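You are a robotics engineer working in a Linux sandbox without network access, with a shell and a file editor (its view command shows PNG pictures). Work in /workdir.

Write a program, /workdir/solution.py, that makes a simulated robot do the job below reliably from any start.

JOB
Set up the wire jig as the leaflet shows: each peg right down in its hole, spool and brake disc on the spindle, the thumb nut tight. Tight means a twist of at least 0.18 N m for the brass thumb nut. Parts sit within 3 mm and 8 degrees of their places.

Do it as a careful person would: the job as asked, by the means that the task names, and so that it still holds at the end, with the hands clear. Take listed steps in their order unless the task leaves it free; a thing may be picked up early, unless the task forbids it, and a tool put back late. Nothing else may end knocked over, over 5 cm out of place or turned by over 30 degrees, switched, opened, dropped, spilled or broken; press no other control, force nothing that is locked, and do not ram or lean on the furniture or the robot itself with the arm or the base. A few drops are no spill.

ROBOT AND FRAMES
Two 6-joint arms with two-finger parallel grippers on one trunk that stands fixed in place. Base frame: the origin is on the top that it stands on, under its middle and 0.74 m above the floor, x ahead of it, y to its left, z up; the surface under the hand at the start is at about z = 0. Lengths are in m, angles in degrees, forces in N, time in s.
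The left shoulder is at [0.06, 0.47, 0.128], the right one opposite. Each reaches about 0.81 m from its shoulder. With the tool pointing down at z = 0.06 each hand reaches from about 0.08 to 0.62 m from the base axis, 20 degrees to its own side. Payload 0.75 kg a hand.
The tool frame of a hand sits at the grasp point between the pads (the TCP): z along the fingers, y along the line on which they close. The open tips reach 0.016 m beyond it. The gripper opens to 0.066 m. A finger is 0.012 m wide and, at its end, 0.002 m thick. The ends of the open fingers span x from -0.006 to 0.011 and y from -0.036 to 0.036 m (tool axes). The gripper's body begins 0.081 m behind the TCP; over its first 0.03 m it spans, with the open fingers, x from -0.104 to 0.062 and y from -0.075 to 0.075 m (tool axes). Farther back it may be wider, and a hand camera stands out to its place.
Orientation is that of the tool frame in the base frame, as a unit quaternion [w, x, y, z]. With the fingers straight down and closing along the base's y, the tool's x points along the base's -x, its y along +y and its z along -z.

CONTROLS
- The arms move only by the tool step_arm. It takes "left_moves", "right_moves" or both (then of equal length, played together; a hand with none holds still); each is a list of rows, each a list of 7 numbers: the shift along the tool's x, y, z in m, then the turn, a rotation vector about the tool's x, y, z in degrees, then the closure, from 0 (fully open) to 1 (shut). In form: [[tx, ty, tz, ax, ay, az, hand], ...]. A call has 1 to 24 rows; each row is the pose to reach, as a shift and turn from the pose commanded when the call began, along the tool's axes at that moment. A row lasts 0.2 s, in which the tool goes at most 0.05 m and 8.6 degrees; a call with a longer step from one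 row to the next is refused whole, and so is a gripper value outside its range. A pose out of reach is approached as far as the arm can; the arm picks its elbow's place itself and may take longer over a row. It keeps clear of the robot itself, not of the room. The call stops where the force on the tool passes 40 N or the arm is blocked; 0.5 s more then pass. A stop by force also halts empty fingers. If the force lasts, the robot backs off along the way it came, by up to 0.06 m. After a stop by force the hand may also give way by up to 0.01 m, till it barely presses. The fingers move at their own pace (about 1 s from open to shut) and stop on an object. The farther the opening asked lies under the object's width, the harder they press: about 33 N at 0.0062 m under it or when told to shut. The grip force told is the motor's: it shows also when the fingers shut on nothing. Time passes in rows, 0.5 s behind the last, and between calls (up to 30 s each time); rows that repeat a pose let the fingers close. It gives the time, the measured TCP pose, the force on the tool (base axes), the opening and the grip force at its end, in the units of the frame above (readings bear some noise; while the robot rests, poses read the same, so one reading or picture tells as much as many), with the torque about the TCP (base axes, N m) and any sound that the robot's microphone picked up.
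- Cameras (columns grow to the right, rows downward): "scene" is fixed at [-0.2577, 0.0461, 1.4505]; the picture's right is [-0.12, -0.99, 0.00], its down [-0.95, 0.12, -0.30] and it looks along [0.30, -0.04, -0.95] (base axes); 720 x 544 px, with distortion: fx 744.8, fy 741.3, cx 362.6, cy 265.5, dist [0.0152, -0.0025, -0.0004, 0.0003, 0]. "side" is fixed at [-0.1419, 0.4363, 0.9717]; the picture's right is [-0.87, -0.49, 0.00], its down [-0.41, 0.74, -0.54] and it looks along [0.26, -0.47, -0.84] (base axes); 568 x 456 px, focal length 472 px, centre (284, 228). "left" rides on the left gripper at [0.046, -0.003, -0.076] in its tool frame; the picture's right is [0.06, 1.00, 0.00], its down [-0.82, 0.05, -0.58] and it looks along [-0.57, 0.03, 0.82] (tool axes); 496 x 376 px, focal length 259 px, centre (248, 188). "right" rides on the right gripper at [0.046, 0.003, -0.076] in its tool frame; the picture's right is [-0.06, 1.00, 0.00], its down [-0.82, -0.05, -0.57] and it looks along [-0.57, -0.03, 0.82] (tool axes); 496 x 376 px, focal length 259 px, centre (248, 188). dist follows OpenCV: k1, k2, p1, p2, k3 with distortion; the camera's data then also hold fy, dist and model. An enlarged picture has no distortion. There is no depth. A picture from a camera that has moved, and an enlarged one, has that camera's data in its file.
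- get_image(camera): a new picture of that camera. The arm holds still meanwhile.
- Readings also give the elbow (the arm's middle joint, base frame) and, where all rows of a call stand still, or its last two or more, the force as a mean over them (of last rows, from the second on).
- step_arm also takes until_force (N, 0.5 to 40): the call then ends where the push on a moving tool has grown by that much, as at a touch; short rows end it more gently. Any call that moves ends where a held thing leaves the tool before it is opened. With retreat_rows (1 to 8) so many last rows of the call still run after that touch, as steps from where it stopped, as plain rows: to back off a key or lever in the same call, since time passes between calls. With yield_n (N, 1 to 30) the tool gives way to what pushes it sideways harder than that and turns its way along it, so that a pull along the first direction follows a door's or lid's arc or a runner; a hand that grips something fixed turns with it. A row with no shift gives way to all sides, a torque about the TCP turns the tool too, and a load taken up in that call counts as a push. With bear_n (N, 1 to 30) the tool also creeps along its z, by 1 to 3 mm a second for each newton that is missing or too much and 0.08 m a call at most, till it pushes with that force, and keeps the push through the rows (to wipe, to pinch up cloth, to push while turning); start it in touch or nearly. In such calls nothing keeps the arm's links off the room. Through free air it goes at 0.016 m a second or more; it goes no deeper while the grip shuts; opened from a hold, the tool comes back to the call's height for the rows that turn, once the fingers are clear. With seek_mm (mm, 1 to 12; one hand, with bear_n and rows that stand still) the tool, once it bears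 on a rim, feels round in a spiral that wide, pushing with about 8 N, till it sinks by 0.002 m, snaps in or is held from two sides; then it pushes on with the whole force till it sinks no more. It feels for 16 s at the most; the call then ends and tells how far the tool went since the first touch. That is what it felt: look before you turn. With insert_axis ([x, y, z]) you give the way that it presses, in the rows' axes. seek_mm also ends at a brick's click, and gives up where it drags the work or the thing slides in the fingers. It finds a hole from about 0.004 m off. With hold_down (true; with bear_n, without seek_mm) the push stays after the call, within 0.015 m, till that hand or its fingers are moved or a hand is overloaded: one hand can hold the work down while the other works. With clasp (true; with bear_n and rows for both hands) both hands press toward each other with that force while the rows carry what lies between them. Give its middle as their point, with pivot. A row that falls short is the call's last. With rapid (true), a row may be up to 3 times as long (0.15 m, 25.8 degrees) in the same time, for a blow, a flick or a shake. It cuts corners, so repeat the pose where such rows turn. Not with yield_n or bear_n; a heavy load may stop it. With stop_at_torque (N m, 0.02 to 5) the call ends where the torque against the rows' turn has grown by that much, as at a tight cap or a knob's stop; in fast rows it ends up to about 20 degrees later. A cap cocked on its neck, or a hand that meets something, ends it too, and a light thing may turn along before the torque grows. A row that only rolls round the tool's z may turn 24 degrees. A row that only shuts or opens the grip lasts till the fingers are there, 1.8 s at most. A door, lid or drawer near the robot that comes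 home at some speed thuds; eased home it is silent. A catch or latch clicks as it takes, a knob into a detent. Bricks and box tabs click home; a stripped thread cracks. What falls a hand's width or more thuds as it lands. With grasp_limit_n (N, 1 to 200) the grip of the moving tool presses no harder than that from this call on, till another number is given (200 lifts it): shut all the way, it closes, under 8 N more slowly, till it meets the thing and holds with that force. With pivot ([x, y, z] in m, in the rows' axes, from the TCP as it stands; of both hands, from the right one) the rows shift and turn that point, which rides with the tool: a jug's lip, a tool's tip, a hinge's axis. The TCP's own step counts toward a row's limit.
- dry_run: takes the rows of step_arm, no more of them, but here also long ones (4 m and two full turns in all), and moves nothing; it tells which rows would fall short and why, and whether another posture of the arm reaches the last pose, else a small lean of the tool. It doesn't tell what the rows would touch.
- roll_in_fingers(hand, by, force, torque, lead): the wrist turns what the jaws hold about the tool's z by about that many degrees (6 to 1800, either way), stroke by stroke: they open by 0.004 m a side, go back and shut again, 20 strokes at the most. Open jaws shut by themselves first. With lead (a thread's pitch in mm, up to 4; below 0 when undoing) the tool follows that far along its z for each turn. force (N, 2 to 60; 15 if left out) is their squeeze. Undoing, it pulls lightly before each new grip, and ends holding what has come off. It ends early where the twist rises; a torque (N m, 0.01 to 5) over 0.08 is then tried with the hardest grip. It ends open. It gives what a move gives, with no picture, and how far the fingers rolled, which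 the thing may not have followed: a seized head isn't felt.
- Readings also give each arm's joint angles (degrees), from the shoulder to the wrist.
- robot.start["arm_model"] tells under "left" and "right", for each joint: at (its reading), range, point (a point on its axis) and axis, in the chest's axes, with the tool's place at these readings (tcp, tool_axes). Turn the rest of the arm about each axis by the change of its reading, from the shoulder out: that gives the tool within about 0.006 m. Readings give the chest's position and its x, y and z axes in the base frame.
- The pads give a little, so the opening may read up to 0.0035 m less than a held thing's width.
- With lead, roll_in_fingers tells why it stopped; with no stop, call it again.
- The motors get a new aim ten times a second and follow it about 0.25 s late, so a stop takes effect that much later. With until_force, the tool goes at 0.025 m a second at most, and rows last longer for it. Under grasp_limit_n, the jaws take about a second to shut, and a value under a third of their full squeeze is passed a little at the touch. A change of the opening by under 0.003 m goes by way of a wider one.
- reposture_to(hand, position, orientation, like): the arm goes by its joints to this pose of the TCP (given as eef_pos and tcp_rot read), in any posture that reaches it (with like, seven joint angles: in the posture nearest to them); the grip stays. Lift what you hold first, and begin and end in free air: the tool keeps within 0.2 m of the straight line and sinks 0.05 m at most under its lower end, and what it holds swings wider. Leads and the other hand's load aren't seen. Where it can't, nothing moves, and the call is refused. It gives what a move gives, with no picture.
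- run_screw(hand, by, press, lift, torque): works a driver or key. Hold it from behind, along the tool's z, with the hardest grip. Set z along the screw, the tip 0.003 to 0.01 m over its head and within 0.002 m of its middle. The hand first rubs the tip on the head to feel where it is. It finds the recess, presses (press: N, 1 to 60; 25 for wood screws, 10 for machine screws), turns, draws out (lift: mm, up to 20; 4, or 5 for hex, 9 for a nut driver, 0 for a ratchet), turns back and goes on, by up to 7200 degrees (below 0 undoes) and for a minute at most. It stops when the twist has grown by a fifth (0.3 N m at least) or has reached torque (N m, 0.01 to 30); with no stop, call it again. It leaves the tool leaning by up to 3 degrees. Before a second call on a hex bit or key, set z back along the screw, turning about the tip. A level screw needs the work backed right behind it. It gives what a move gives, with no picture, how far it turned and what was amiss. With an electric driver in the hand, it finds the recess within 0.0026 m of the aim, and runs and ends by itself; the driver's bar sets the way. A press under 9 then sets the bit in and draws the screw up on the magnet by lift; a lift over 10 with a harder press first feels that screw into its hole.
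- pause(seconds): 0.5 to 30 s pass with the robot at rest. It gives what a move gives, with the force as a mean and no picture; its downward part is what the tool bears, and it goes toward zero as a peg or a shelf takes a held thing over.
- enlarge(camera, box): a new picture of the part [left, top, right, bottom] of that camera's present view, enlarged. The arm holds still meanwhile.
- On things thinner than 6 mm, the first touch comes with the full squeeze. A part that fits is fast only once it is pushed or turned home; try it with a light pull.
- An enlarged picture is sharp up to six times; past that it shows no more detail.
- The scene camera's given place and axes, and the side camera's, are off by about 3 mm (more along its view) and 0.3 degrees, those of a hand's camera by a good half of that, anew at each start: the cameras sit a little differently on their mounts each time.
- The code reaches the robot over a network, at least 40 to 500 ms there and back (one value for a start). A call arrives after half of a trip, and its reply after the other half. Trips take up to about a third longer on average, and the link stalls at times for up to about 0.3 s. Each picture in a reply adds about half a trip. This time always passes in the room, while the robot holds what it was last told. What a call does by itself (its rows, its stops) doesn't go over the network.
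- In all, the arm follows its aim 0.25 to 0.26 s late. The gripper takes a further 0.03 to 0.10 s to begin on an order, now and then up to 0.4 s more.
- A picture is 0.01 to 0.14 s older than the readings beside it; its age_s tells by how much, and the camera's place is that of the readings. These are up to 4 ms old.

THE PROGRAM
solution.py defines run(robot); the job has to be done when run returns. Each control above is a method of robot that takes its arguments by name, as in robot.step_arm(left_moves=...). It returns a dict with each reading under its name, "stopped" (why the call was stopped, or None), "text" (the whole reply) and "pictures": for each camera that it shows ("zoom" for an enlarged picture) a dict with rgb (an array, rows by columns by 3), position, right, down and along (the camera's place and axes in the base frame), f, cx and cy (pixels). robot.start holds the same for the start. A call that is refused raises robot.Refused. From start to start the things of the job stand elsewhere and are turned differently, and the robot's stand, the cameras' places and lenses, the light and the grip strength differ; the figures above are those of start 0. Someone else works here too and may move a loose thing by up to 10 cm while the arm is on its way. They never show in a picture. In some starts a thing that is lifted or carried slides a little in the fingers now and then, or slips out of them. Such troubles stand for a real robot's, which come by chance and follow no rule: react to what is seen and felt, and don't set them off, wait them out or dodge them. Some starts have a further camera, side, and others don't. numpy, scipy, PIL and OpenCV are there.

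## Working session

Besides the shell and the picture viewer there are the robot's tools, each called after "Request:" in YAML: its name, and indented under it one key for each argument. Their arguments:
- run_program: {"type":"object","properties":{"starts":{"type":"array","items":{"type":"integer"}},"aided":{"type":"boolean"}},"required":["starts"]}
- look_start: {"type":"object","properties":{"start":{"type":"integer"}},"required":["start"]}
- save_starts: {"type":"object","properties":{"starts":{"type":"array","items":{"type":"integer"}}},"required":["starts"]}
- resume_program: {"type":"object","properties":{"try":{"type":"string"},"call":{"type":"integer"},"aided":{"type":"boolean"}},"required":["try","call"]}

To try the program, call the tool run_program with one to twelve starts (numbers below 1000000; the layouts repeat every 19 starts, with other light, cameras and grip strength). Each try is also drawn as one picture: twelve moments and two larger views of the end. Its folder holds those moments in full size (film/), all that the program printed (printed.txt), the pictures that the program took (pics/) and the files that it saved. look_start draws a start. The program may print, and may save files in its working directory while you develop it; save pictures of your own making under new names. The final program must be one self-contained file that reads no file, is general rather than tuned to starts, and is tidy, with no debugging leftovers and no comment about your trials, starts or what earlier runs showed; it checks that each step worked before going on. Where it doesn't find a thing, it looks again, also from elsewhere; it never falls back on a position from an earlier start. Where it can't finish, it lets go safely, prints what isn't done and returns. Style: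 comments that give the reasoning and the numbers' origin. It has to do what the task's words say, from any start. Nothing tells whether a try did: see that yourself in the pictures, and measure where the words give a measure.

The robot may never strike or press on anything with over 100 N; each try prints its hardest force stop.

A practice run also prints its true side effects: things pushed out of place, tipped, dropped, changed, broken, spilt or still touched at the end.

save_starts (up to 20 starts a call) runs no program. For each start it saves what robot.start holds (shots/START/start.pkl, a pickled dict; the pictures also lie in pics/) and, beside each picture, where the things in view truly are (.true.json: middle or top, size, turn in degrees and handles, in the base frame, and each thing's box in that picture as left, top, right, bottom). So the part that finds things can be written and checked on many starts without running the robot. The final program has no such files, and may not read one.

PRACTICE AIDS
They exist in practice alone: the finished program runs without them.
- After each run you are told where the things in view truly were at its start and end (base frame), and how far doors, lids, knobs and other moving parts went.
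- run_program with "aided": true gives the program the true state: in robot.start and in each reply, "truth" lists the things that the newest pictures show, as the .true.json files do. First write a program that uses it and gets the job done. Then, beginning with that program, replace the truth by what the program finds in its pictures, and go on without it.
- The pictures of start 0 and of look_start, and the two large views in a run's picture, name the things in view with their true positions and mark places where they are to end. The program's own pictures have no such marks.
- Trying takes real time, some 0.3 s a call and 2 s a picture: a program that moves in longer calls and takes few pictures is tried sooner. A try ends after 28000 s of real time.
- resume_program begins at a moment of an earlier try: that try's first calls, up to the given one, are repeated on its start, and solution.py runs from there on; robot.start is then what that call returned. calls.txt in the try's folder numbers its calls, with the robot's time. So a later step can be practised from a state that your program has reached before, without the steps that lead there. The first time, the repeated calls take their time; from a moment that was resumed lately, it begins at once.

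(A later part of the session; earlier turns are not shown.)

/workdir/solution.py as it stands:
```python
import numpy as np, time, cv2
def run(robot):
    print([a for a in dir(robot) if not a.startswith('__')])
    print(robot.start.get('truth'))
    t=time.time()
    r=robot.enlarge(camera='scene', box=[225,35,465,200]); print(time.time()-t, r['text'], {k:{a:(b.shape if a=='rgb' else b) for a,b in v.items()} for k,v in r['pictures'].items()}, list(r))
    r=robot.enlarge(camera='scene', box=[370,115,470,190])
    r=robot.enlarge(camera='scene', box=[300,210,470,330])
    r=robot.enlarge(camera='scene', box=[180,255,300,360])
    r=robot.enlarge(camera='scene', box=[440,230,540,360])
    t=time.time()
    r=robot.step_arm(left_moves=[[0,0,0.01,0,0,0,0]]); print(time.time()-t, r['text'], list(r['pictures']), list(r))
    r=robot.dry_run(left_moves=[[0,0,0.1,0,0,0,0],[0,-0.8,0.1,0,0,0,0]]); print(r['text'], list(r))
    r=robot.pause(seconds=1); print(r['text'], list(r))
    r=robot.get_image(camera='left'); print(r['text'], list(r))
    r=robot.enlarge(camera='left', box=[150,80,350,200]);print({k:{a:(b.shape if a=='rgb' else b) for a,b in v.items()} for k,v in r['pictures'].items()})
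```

View /workdir/runs/002_start0/pics/001_zoom.png

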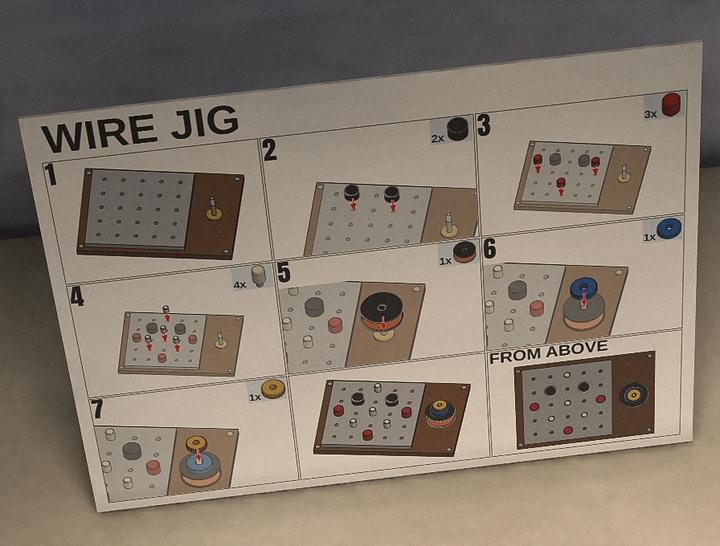

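View /workdir/runs/002_start0/pics/002_zoom.png

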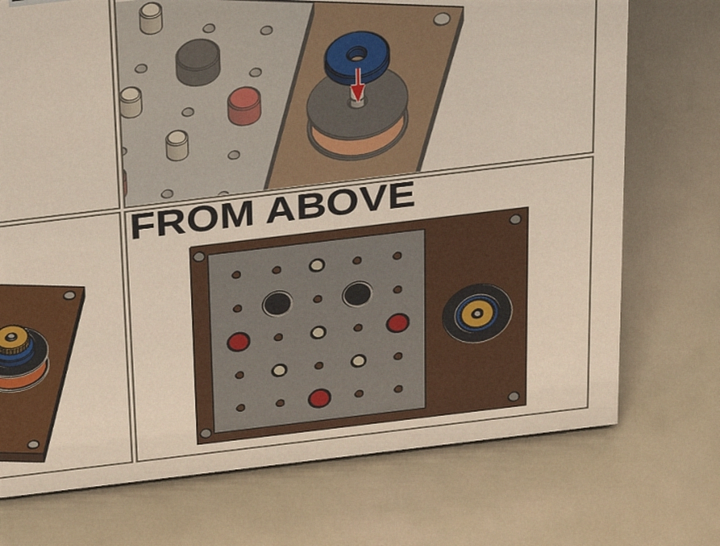

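View /workdir/runs/002_start0/pics/003_zoom.png

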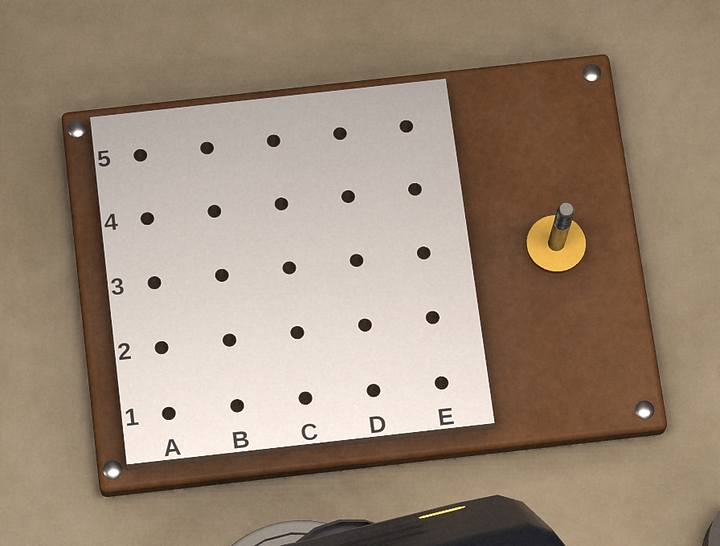

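View /workdir/runs/002_start0/pics/004_zoom.png

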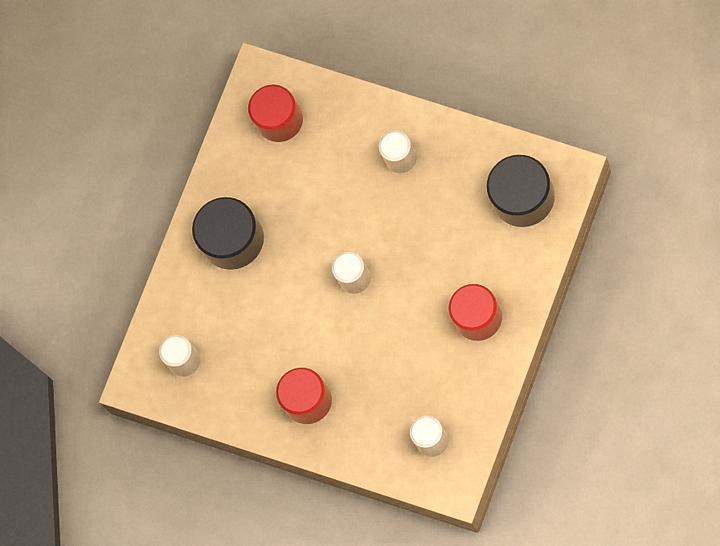

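View /workdir/runs/002_start0/pics/005_zoom.png

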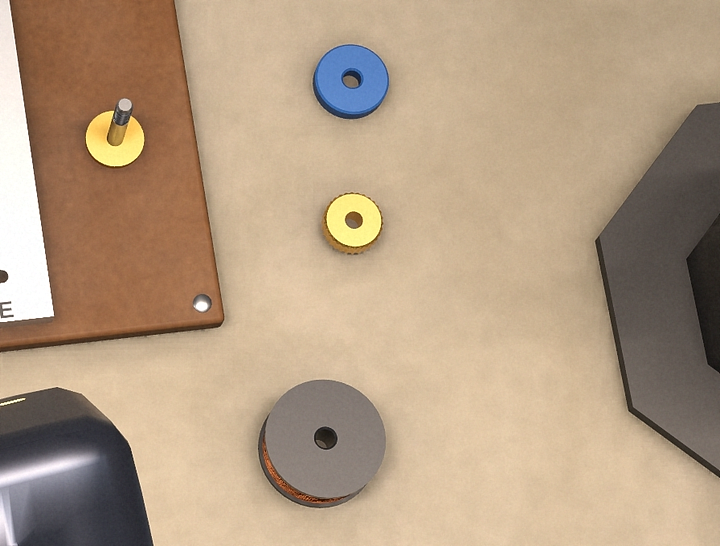

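View /workdir/runs/002_start0/film.png

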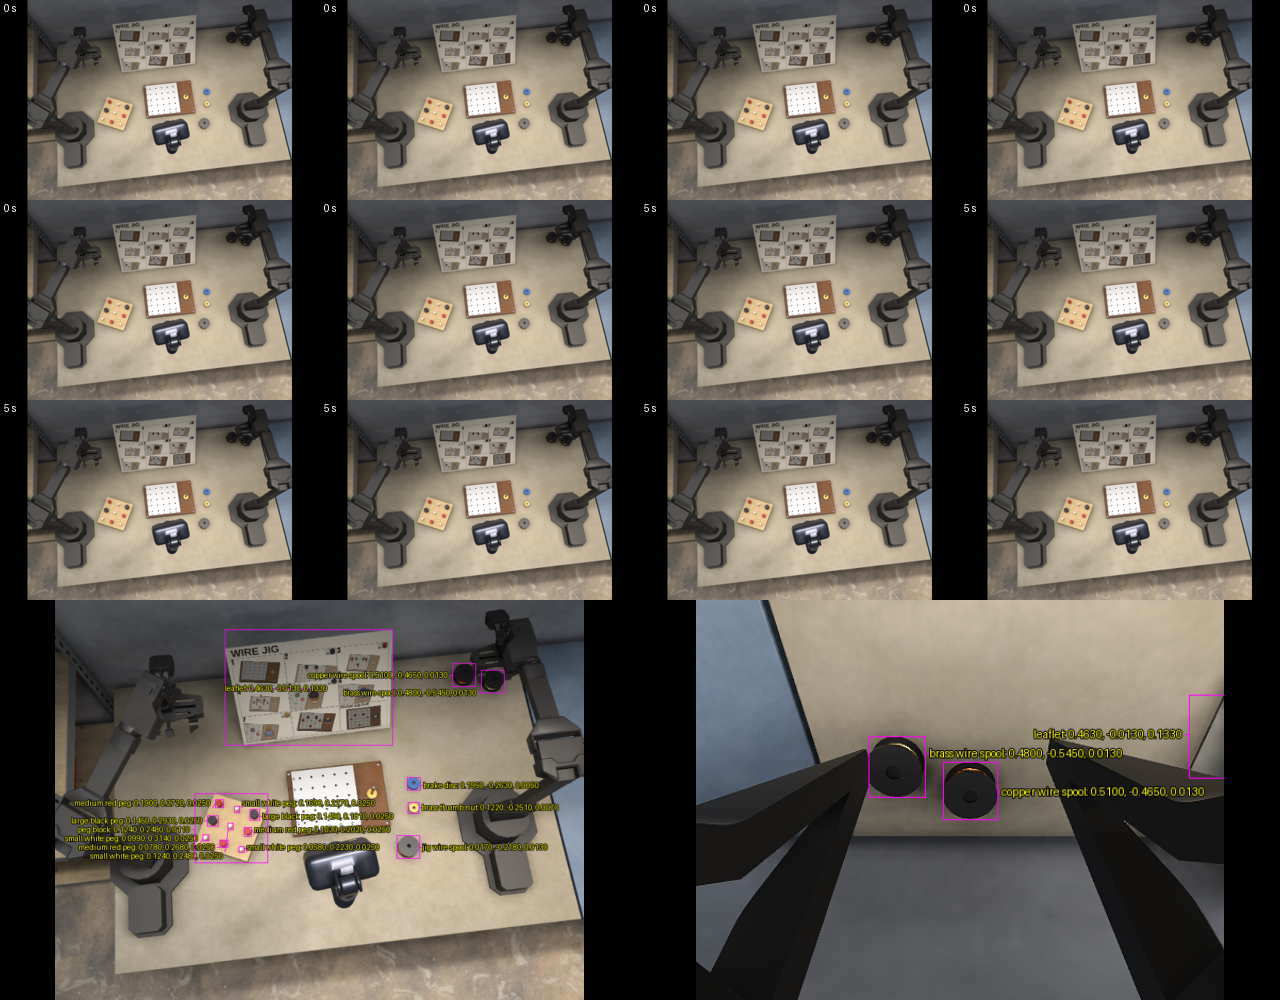

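```bash
mkdir -p /workdir/dev && cd /workdir/dev && cat > base.py <<'EOF'
import numpy as np, cv2, pickle, time
from scipy.spatial.transform import Rotation as Rot
def pose(R,p):
    T=np.eye(4); T[:3,:3]=R; T[:3,3]=p; return T
def rv(v): return Rot.from_rotvec(v).as_matrix()
def logR(R): return Rot.from_matrix(R).as_rotvec()
def inv(T): return pose(T[:3,:3].T,-T[:3,:3].T@T[:3,3])
def down(yaw,lean=0):
    return rv([0,0,np.radians(yaw)])@rv([0,-np.radians(lean),0])@np.diag([-1.,1,-1])
def read_pose(r,s):
    w,x,y,z=r[s+'_tcp_rot']
    return pose(Rot.from_quat([x,y,z,w]).as_matrix(),r[s+'_eef_pos'])
LOG=[]
class Arm:
    def __init__(s,robot,side):
        s.robot=robot; s.side=side; s.r=robot.start; s.cmd=read_pose(s.r,side); s.grip=0
    @property
    def T(s): return read_pose(s.r,s.side)
    def rows(s,poses,**kw):
        for i in range(0,len(poses),24):
            rows=[]
            for T in poses[i:i+24]:
                D=inv(s.cmd)@T
                rows.append([*map(float,D[:3,3]),*map(float,np.degrees(logR(D[:3,:3]))),float(s.grip)])
            s.r=s.robot.step_arm(**{s.side+'_moves':rows},**kw)
            s.cmd=poses[i:i+24][-1]
            LOG.append(dict(kind='move',side=s.side,cmd=s.cmd.copy(),r={k:v for k,v in s.r.items() if k!='pictures'}))
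            if s.r['stopped']:
                print('STOP',s.r['stopped']); s.cmd=s.T; break
        return s.r
    def go(s,T,step=0.03,turn=6,hold=0,**kw):
        d=T[:3,3]-s.cmd[:3,3]; w=logR(T[:3,:3]@s.cmd[:3,:3].T)
        n=int(max(1,np.ceil(np.linalg.norm(d)/step),np.ceil(np.degrees(np.linalg.norm(w))/turn)))
        return s.rows([pose(rv(w*t)@s.cmd[:3,:3],s.cmd[:3,3]+d*t) for t in np.arange(1,n+1)/n]+[T]*hold,**kw)
    def shot(s,tag='',box=None,cam=None):
        cam=cam or s.side
        r=s.robot.get_image(camera=cam) if box is None else s.robot.enlarge(camera=cam,box=box)
        p=list(r['pictures'].values())[0]
        LOG.append(dict(kind='pic',side=s.side,cam=cam,tag=tag,pic=p,cmd=s.cmd.copy(),truth=r.get('truth'),r={k:v for k,v in s.r.items() if k!='pictures'}))
        return p
def save():
    pickle.dump(LOG,open('log.pkl','wb'))
EOF
cat > vis.py <<'EOF'
import numpy as np, cv2, json
def load(path):
    p=json.load(open(path+'.json')); p={k:(np.array(v) if isinstance(v,list) else v) for k,v in p.items()}
    p['rgb']=cv2.imread(path+'.png')[:,:,::-1].copy(); return p
def rays(p,uv):
    uv=np.asarray(uv,float).reshape(-1,2)
    n=np.c_[(uv[:,0]-p['cx'])/p['f'],(uv[:,1]-p['cy'])/p.get('fy',p['f']),np.ones(len(uv))]
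    return n@np.array([p['right'],p['down'],p['along']])
def onz(p,uv,z):
    d=rays(p,uv); return p['position']+d*((z-p['position'][2])/d[:,2])[:,None]
EOF
python3 -c "
from vis import *
np.set_printoptions(precision=4,suppress=True)
p=load('../runs/002_start0/pics/003_zoom')
P=onz(p,[[140,155],[406,126],[441,383],[169,413],[556,243],[62,113],[608,55],[666,428],[102,492],[91,117],[445,79],[494,423],[127,464]],0.018)
print(P)
print(np.linalg.norm(P[0]-P[1])/4,np.linalg.norm(P[1]-P[2])/4)
c=P[:4].mean(0); ex=P[1]-P[0]+P[2]-P[3]; ex/=np.linalg.norm(ex); ey=np.cross([0,0,1],ex)
print(np.c_[(P-c)@ex,(P-c)@ey])
"

```

```text
[[ 0.2491  0.0443  0.018 ]
 [ 0.2481 -0.0847  0.018 ]
 [ 0.1189 -0.0836  0.018 ]
 [ 0.1201  0.0449  0.018 ]
 [ 0.1806 -0.1477  0.018 ]
 [ 0.2751  0.0793  0.018 ]
 [ 0.2724 -0.1872  0.018 ]
 [ 0.0844 -0.1851  0.018 ]
 [ 0.0862  0.0802  0.018 ]
 [ 0.2713  0.0656  0.018 ]
 [ 0.2698 -0.1068  0.018 ]
 [ 0.0966 -0.1056  0.018 ]
 [ 0.0981  0.0672  0.018 ]]
0.03225435022965211 0.032307751986275175
[[-0.0646  0.0645]
 [ 0.0644  0.0646]
 [ 0.0644 -0.0646]
 [-0.0642 -0.0645]
 [ 0.1279 -0.0023]
 [-0.0998  0.0902]
 [ 0.1666  0.0898]
 [ 0.1662 -0.0983]
 [-0.0991 -0.0987]
 [-0.0861  0.0865]
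 [ 0.0863  0.0865]
 [ 0.0865 -0.0867]
 [-0.0862 -0.0867]]
```

```bash
cd /workdir/dev && cat > e1.py <<'EOF'
def run(robot):
    L=Arm(robot,'left'); R=Arm(robot,'right')
    c=np.array([0.184,-0.02,0.02])
    # hysteresis probes in free air
    T0=pose(down(-70),[0.18,0.02,0.12])
    L.go(pose(down(-70),[0.18,0.2,0.2])); L.go(T0,hold=2)
    L.shot('first'); L.shot('side',cam='side'); L.shot('scene',cam='scene')
    for ax in range(3):
        for d in [1,2,3,4,6,8,10,8,6,4,2,0,-2,-4,-6,-8,-6,-4,-2,0]:
            T=T0.copy(); T[ax,3]+=d*1e-3; L.go(T,hold=1)
    for yaw,lean,p in [(-70,0,[0.18,0.0,0.08]),(-70,0,[0.13,0.03,0.08]),(-70,0,[0.23,-0.05,0.08]),(-70,15,[0.18,0,0.08]),(-70,30,[0.18,0,0.08]),(-70,-15,[0.18,0.03,0.1]),(-30,0,[0.18,0,0.1]),(-110,0,[0.18,0,0.1]),(-70,0,[0.18,0.03,0.2]),(-70,0,[0.18,0.0,0.08])]:
        L.go(pose(down(yaw,lean),p),hold=2); L.shot(f'{yaw} {lean} {p}')
    # view of the left gripper from the side camera, enlarged
    L.shot('z',box=[150,100,400,330],cam='side')
    R.go(pose(down(60,50),[0.12,-0.22,0.12]),hold=2); R.shot('gripper')
    L.go(pose(down(-20),[0.18,0.0,0.08]),hold=2); R.shot('gripper')
    L.grip=0.75; L.go(L.cmd,hold=4);  R.shot('gripper'); L.shot('closed')
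    save()
EOF
cat base.py e1.py > ../solution.py
```

```text
(no output)
```

Request:
run_program:
  starts: [0]
  aided: true

```text
start 0: the program ran to its end; ended at 107 s after 93 calls; force stops 0; side effects: none; picture: runs/003_start0/film.png
truly, at the start (base frame, m): large black peg middle [0.145, 0.293, 0.025], turned -115.0 degrees; large black peg middle [0.149, 0.181, 0.025], turned -115.0 degrees; medium red peg middle [0.078, 0.268, 0.025], turned -115.0 degrees; medium red peg middle [0.19, 0.272, 0.025], turned -115.0 degrees; medium red peg middle [0.103, 0.202, 0.025], turned -115.0 degrees; small white peg middle [0.099, 0.314, 0.025], turned -115.0 degrees; small white peg middle [0.169, 0.227, 0.025], turned -115.0 degrees; small white peg middle [0.058, 0.223, 0.025], turned -115.0 degrees; small white peg middle [0.124, 0.248, 0.025], turned -115.0 degrees; jig wire spool middle [0.017, -0.218, 0.013], turned -88.0 degrees; brake disc middle [0.195, -0.263, 0.005], turned 74.0 degrees; brass thumb nut middle [0.122, -0.251, 0.007], turned 94.0 degrees; brass wire spool middle [0.48, -0.545, 0.013], turned -90.0 degrees; copper wire spool middle [0.51, -0.465, 0.013], turned -90.0 degrees; peg block middle [0.124, 0.248, 0.011], turned -115.0 degrees; leaflet middle [0.463, -0.013, 0.133], turned -89.0 degrees
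truly, at the end (base frame, m): large black peg middle [0.145, 0.293, 0.025], turned -115.0 degrees; large black peg middle [0.149, 0.181, 0.025], turned -115.0 degrees; medium red peg middle [0.078, 0.268, 0.025], turned -115.0 degrees; medium red peg middle [0.103, 0.202, 0.025], turned -115.0 degrees; small white peg middle [0.099, 0.314, 0.025], turned -115.0 degrees; small white peg middle [0.169, 0.227, 0.025], turned -115.0 degrees; small white peg middle [0.058, 0.223, 0.025], turned -115.0 degrees; small white peg middle [0.124, 0.248, 0.025], turned -115.0 degrees; jig wire spool middle [0.017, -0.218, 0.013], turned -88.0 degrees; brake disc middle [0.195, -0.263, 0.005], turned 74.0 degrees; brass thumb nut middle [0.122, -0.251, 0.007], turned 94.0 degrees; peg block middle [0.124, 0.248, 0.011], turned -115.0 degrees; leaflet middle [0.463, -0.013, 0.133], turned -89.0 degrees
```

```bash
ls /workdir/runs/*/ /workdir/runs/003*/pics
```

```text
/workdir/runs/002_start0/:
calls.txt
film
film.png
pics
printed.txt
solution.py

/workdir/runs/003_start0/:
calls.txt
film
film.png
log.pkl
pics
printed.txt
solution.py

/workdir/runs/003_start0/pics:
000_left.json
000_left.png
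000_right.json
000_right.png
000_scene.json
000_scene.png
000_side.json
000_side.png
004_left.json
004_left.png
005_side.json
005_side.png
006_scene.json
006_scene.png
080_left.json
080_left.png
082_left.json
082_left.png
085_left.json
085_left.png
087_left.json
087_left.png
089_left.json
089_left.png
092_left.json
092_left.png
094_left.json
094_left.png
097_left.json
097_left.png
099_left.json
099_left.png
102_left.json
102_left.png
103_zoom.json
103_zoom.png
105_right.json
105_right.png
108_right.json
108_right.png
110_right.json
110_right.png
111_left.json
111_left.png
```

```bash
cd /workdir/dev && cat > mont.py <<'EOF'
import sys,cv2,numpy as np,os
def mont(files,out,cols=3,w=496,h=376):
    ims=[]
    for f in files:
        im=cv2.imread(f) if isinstance(f,str) else f
        s=min(w/im.shape[1],h/im.shape[0]); im=cv2.resize(im,None,fx=s,fy=s,interpolation=cv2.INTER_AREA)
        c=np.zeros((h,w,3),np.uint8); c[:im.shape[0],:im.shape[1]]=im[:h,:w]
        if isinstance(f,str): cv2.putText(c,os.path.basename(f)[:-4],(5,15),0,0.5,(0,255,255),1)
        ims.append(c)
    while len(ims)%cols: ims.append(ims[0]*0)
    cv2.imwrite(out,np.vstack([np.hstack(ims[i:i+cols]) for i in range(0,len(ims),cols)]))
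if __name__=='__main__': mont(sys.argv[2:],'/tmp/m.png',int(sys.argv[1]))
EOF
cd ../runs/003_start0/pics; python3 ../../../dev/mont.py 3 004_left.png 080_left.png 087_left.png 089_left.png 111_left.png 103_zoom.png 105_right.png 108_right.png 110_right.png
cd /workdir/dev; python3 -c "
from base import *
np.set_printoptions(precision=2,suppress=True,linewidth=200)
L=pickle.load(open('../runs/003_start0/log.pkl','rb'))
M=[l for l in L if l['kind']=='move']
T0=M[1]['cmd']
for l in M[1:64]:
    T=read_pose(l['r'],'left')
    print((l['cmd'][:3,3]-T0[:3,3])*1e3,(T[:3,3]-T0[:3,3])*1e3,np.degrees(logR(T[:3,:3]@l['cmd'][:3,:3].T)),l['r']['left_contact_force'],l['r']['left_joint angles'])
"
```

```text
[0. 0. 0.] [ 4.9  3.9 -2.8] [ 0.69 -0.21 -0.21] [-2.6, 11.4, -1.6] [74.5, 23.1, 0.0, 79.2, -0.4, 78.3, 4.4]
[1. 0. 0.] [ 4.9  3.6 -2.7] [ 0.6  -0.14 -0.21] [-2.4, 9.6, -1.4] [74.5, 23.1, 0.0, 79.2, -0.4, 78.3, 4.4]
[2. 0. 0.] [ 4.9  3.4 -2.6] [ 0.6  -0.14 -0.21] [-1.7, 9.6, -1.9] [74.5, 23.1, 0.0, 79.1, -0.4, 78.3, 4.4]
[3. 0. 0.] [ 4.8  3.5 -2.5] [ 0.6  -0.14 -0.21] [-1.9, 7.5, -2.7] [74.5, 23.1, 0.0, 79.1, -0.4, 78.4, 4.4]
[4. 0. 0.] [ 5.1  3.3 -2.5] [ 0.6  -0.14 -0.21] [-2.4, 8.5, -0.4] [74.5, 23.1, 0.0, 79.1, -0.4, 78.4, 4.4]
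[6. 0. 0.] [ 5.4  2.9 -3. ] [ 0.6  -0.14 -0.05] [-3.7, 7.9, -1.4] [74.5, 23.2, 0.0, 79.0, -0.4, 78.4, 4.4]
[8. 0. 0.] [ 7.   2.5 -3.3] [ 0.69 -0.21 -0.05] [-4.7, 10.9, -1.6] [74.3, 23.4, 0.0, 78.8, -0.3, 78.5, 4.2]
[10.  0.  0.] [ 8.7  3.  -3.4] [ 0.69 -0.21 -0.05] [-4.3, 10.2, -1.8] [74.1, 23.4, 0.0, 78.7, -0.3, 78.5, 4.0]
[8. 0. 0.] [ 8.8  2.9 -3.2] [ 0.69 -0.21 -0.05] [-2.3, 8.8, -1.6] [74.1, 23.4, 0.0, 78.7, -0.3, 78.5, 4.0]
[6. 0. 0.] [ 8.8  2.7 -3.2] [ 0.6  -0.14 -0.05] [-0.4, 4.9, -0.2] [74.1, 23.5, 0.0, 78.6, -0.3, 78.5, 4.0]
[4. 0. 0.] [ 7.5  2.3 -3. ] [ 0.6  -0.14 -0.05] [0.0, 0.4, 0.7] [74.2, 23.5, 0.0, 78.6, -0.4, 78.5, 4.2]
[2. 0. 0.] [ 5.5  1.8 -3.2] [ 0.6  -0.14 -0.05] [0.8, -1.7, 1.1] [74.5, 23.5, 0.0, 78.6, -0.4, 78.5, 4.5]
[0. 0. 0.] [ 3.9  0.9 -3.1] [ 0.53 -0.23 -0.05] [1.5, -4.5, 1.7] [74.7, 23.5, 0.0, 78.6, -0.4, 78.4, 4.7]
[-2.  0.  0.] [ 2.   0.4 -3.3] [ 0.53 -0.23 -0.05] [1.8, -5.0, 2.2] [75.0, 23.5, 0.0, 78.7, -0.4, 78.4, 4.9]
[-4.  0.  0.] [-0.3  0.3 -4.2] [ 0.6  -0.14 -0.05] [2.5, -6.4, 1.6] [75.2, 23.5, 0.0, 78.8, -0.4, 78.3, 5.2]
[-6.  0.  0.] [-2.1  0.4 -4.7] [ 0.69 -0.21 -0.05] [3.0, -8.1, 1.6] [75.5, 23.5, 0.0, 79.0, -0.4, 78.2, 5.4]
[-8.  0.  0.] [-4.   0.5 -5.4] [ 0.76 -0.11 -0.05] [3.2, -8.2, 1.7] [75.7, 23.5, 0.0, 79.1, -0.4, 78.2, 5.6]
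[-6.  0.  0.] [-4.   0.6 -5.4] [ 0.76 -0.11 -0.05] [1.1, -5.2, -0.1] [75.7, 23.5, 0.0, 79.1, -0.4, 78.2, 5.6]
[-4.  0.  0.] [-4.   0.6 -5.5] [ 0.76 -0.11 -0.05] [1.2, -1.9, -0.1] [75.7, 23.4, 0.0, 79.1, -0.4, 78.2, 5.6]
[-2.  0.  0.] [-3.6  0.8 -5.4] [ 0.76 -0.11 -0.05] [-1.2, 1.8, -1.6] [75.6, 23.4, 0.0, 79.1, -0.4, 78.2, 5.6]
[0. 0. 0.] [-1.5  1.4 -5.4] [ 0.76 -0.11 -0.05] [-1.7, 4.2, -2.0] [75.3, 23.4, 0.0, 79.1, -0.4, 78.3, 5.3]
[0. 1. 0.] [-1.4  1.4 -5.3] [ 0.76 -0.11 -0.05] [-1.0, -0.8, -0.4] [75.3, 23.4, 0.0, 79.1, -0.4, 78.3, 5.3]
[0. 2. 0.] [-1.2  0.9 -5.4] [ 0.69 -0.21 -0.05] [0.7, -7.1, 1.8] [75.3, 23.4, 0.0, 79.1, -0.4, 78.1, 5.3]
[0. 3. 0.] [-1.1  2.4 -6.9] [ 0.92 -0.08 -0.05] [2.1, -9.3, 0.0] [75.3, 23.4, 0.0, 79.5, -0.4, 78.1, 5.2]
[0. 4. 0.] [ 0.2  4.1 -8.5] [ 1.3  -0.35 -0.05] [2.6, -10.8, 0.7] [75.2, 23.4, 0.0, 79.8, -0.6, 78.0, 5.1]
[0. 6. 0.] [-0.2  5.8 -9.8] [ 1.43 -0.16 -0.05] [2.6, -10.6, 0.2] [75.2, 23.3, 0.0, 80.2, -0.6, 77.9, 5.1]
[0. 8. 0.] [ -0.8   8.1 -10.1] [ 1.43 -0.16 -0.05] [3.0, -11.9, 0.3] [75.2, 22.8, 0.0, 81.1, -0.6, 77.5, 5.1]
[ 0. 10.  0.] [-1.   8.6 -9.1] [ 1.36 -0.25 -0.05] [2.4, -11.6, 1.0] [75.2, 22.6, 0.0, 81.2, -0.6, 77.5, 5.1]
[0. 8. 0.] [-1.   9.2 -9. ] [ 1.52 -0.23 -0.12] [-0.3, 1.4, -3.2] [75.1, 22.6, 0.0, 81.2, -0.6, 77.7, 5.1]
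[0. 6. 0.] [-0.6  8.8 -8.4] [ 1.36 -0.25 -0.05] [-2.2, 5.5, -3.3] [75.1, 22.6, 0.0, 81.1, -0.6, 77.7, 5.1]
[0. 4. 0.] [-0.4  7.2 -6.2] [ 1.14 -0.38 -0.05] [-2.0, 9.0, -2.3] [75.1, 22.6, 0.0, 80.7, -0.6, 77.8, 5.1]
[0. 2. 0.] [ 0.3  4.9 -3.9] [ 0.91 -0.5  -0.05] [-2.2, 9.7, -1.2] [75.1, 22.8, 0.0, 79.9, -0.6, 78.1, 5.1]
[0. 0. 0.] [ 1.   2.6 -3. ] [ 0.82 -0.43 -0.05] [-2.4, 10.5, -2.0] [75.1, 23.2, 0.0, 79.1, -0.6, 78.5, 5.1]
[ 0. -2.  0.] [ 1.4  1.  -3.1] [ 0.82 -0.43 -0.05] [-2.3, 9.5, -1.4] [75.1, 23.5, 0.0, 78.6, -0.6, 78.6, 5.1]
[ 0. -4.  0.] [ 1.8 -0.4 -3.2] [ 0.91 -0.5  -0.05] [-2.3, 9.8, -1.3] [75.1, 23.8, 0.0, 78.1, -0.6, 78.8, 5.1]
[ 0. -6.  0.] [ 2.  -1.8 -3.3] [ 0.91 -0.5  -0.05] [-2.6, 9.8, -2.0] [75.1, 24.1, 0.0, 77.6, -0.6, 79.0, 5.1]
[ 0. -8.  0.] [ 2.1 -3.9 -3.4] [ 0.91 -0.5  -0.05] [-1.0, 9.2, -0.9] [75.2, 24.5, 0.0, 77.0, -0.6, 79.3, 5.2]
[ 0. -6.  0.] [ 2.2 -4.4 -3.4] [ 0.75 -0.53 -0.05] [-0.3, 3.2, 0.8] [75.2, 24.6, 0.0, 76.9, -0.6, 79.1, 5.2]
[ 0. -4.  0.] [ 2.4 -4.6 -3.6] [ 0.75 -0.53 -0.05] [1.1, -2.3, 1.0] [75.2, 24.6, 0.0, 77.0, -0.6, 79.1, 5.2]
[ 0. -2.  0.] [ 1.8 -2.6 -7.1] [ 1.04 -0.31 -0.05] [2.6, -9.5, 0.9] [75.2, 24.6, 0.0, 77.7, -0.6, 78.8, 5.2]
[0. 0. 0.] [  1.2   0.  -10.8] [ 1.52 -0.23 -0.05] [3.9, -12.0, -0.2] [75.2, 24.5, 0.0, 78.4, -0.6, 78.5, 5.2]
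[0. 0. 1.] [  1.1   0.4 -10.6] [ 1.59 -0.13 -0.05] [1.4, -8.4, -1.0] [75.2, 24.5, 0.0, 78.5, -0.6, 78.6, 5.2]
[0. 0. 2.] [  1.    0.9 -10.3] [ 1.68 -0.2  -0.05] [2.1, -6.7, -1.8] [75.2, 24.5, 0.0, 78.5, -0.6, 78.7, 5.2]
[0. 0. 3.] [ 0.5  1.2 -9.1] [ 1.68 -0.2  -0.05] [1.2, -7.4, -1.1] [75.2, 24.3, 0.0, 78.5, -0.6, 78.9, 5.2]
[0. 0. 4.] [ 0.6  2.1 -8.8] [ 2.   -0.14 -0.12] [0.6, -3.4, -3.7] [75.2, 24.3, 0.0, 78.5, -0.6, 79.1, 5.2]
[0. 0. 6.] [ 0.3  2.9 -7.6] [ 2.16 -0.11 -0.12] [-0.4, -0.6, -5.1] [75.2, 24.3, 0.0, 78.3, -0.6, 79.6, 5.2]
[0. 0. 8.] [ 0.3  2.9 -5.6] [ 2.22 -0.02 -0.05] [-0.9, 0.0, -5.8] [75.2, 24.2, 0.0, 77.9, -0.6, 80.0, 5.2]
[ 0.  0. 10.] [ 0.2  2.8 -4.1] [ 2.22 -0.02 -0.05] [1.1, -0.7, -5.7] [75.2, 24.1, 0.0, 77.8, -0.6, 80.3, 5.2]
[0. 0. 8.] [ 0.4  2.4 -3.7] [ 2.   -0.14 -0.12] [0.0, -4.5, -3.7] [75.2, 24.1, 0.0, 77.7, -0.6, 80.2, 5.2]
[0. 0. 6.] [ 0.8  0.6 -3.6] [ 1.61 -0.29 -0.05] [2.3, -10.5, -0.3] [75.2, 24.1, 0.0, 77.7, -0.6, 79.7, 5.2]
[0. 0. 4.] [ 1.1 -0.1 -3.4] [ 1.3  -0.35 -0.05] [2.8, -10.0, 1.2] [75.2, 24.1, 0.0, 77.7, -0.6, 79.4, 5.2]
[0. 0. 2.] [ 1.1 -0.1 -5.1] [ 1.2  -0.28 -0.05] [3.1, -10.3, 0.6] [75.2, 24.1, 0.0, 78.1, -0.6, 79.0, 5.2]
[0. 0. 0.] [ 1.2 -0.4 -5.3] [ 1.14 -0.38 -0.05] [1.7, -7.2, 0.8] [75.2, 24.0, 0.0, 78.1, -0.6, 78.8, 5.2]
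[ 0.  0. -2.] [ 1.4 -0.9 -6.7] [ 0.91 -0.5  -0.05] [1.6, -7.4, 1.4] [75.2, 24.0, 0.0, 78.4, -0.6, 78.3, 5.2]
[ 0.  0. -4.] [ 1.2 -0.3 -8.5] [ 0.91 -0.5  -0.05] [1.0, -5.8, 1.2] [75.2, 24.0, 0.0, 78.8, -0.6, 78.0, 5.2]
[ 0.  0. -6.] [ 1.1 -0.6 -9.1] [ 0.82 -0.43 -0.05] [2.3, -7.5, 1.5] [75.2, 24.0, 0.0, 78.9, -0.6, 77.8, 5.2]
[ 0.  0. -8.] [  1.    0.1 -11.3] [ 0.82 -0.43 -0.05] [1.9, -5.1, 1.0] [75.2, 24.0, 0.0, 79.4, -0.6, 77.3, 5.2]
[ 0.  0. -6.] [  0.9   0.5 -11.3] [ 0.91 -0.5  -0.05] [0.0, -0.5, -1.2] [75.2, 24.0, 0.0, 79.4, -0.6, 77.4, 5.2]
[ 0.  0. -4.] [  0.9   1.3 -11.1] [ 1.2  -0.28 -0.05] [1.7, -2.9, -1.2] [75.2, 24.0, 0.0, 79.4, -0.6, 77.7, 5.2]
[ 0.  0. -2.] [  0.4   2.5 -11.1] [ 1.61 -0.29 -0.05] [-0.5, 2.9, -2.7] [75.2, 24.0, 0.0, 79.4, -0.7, 78.1, 5.2]
[0. 0. 0.] [ 0.5  2.6 -9.9] [ 1.61 -0.29 -0.05] [-2.4, 5.5, -4.1] [75.2, 24.0, 0.0, 79.1, -0.7, 78.4, 5.2]
[  0. -20. -40.] [  0.5 -14.9 -42.3] [ 1.14 -0.38 -0.05] [-3.1, 11.4, -0.4] [75.7, 28.6, 0.0, 77.9, -0.7, 74.4, 5.7]
[-50.  10. -40.] [-49.    9.9 -48.7] [ 1.48 -0.48 -0.3 ] [1.6, -11.7, -0.7] [81.1, 22.9, 0.0, 88.7, -0.7, 69.9, 11.1]
```

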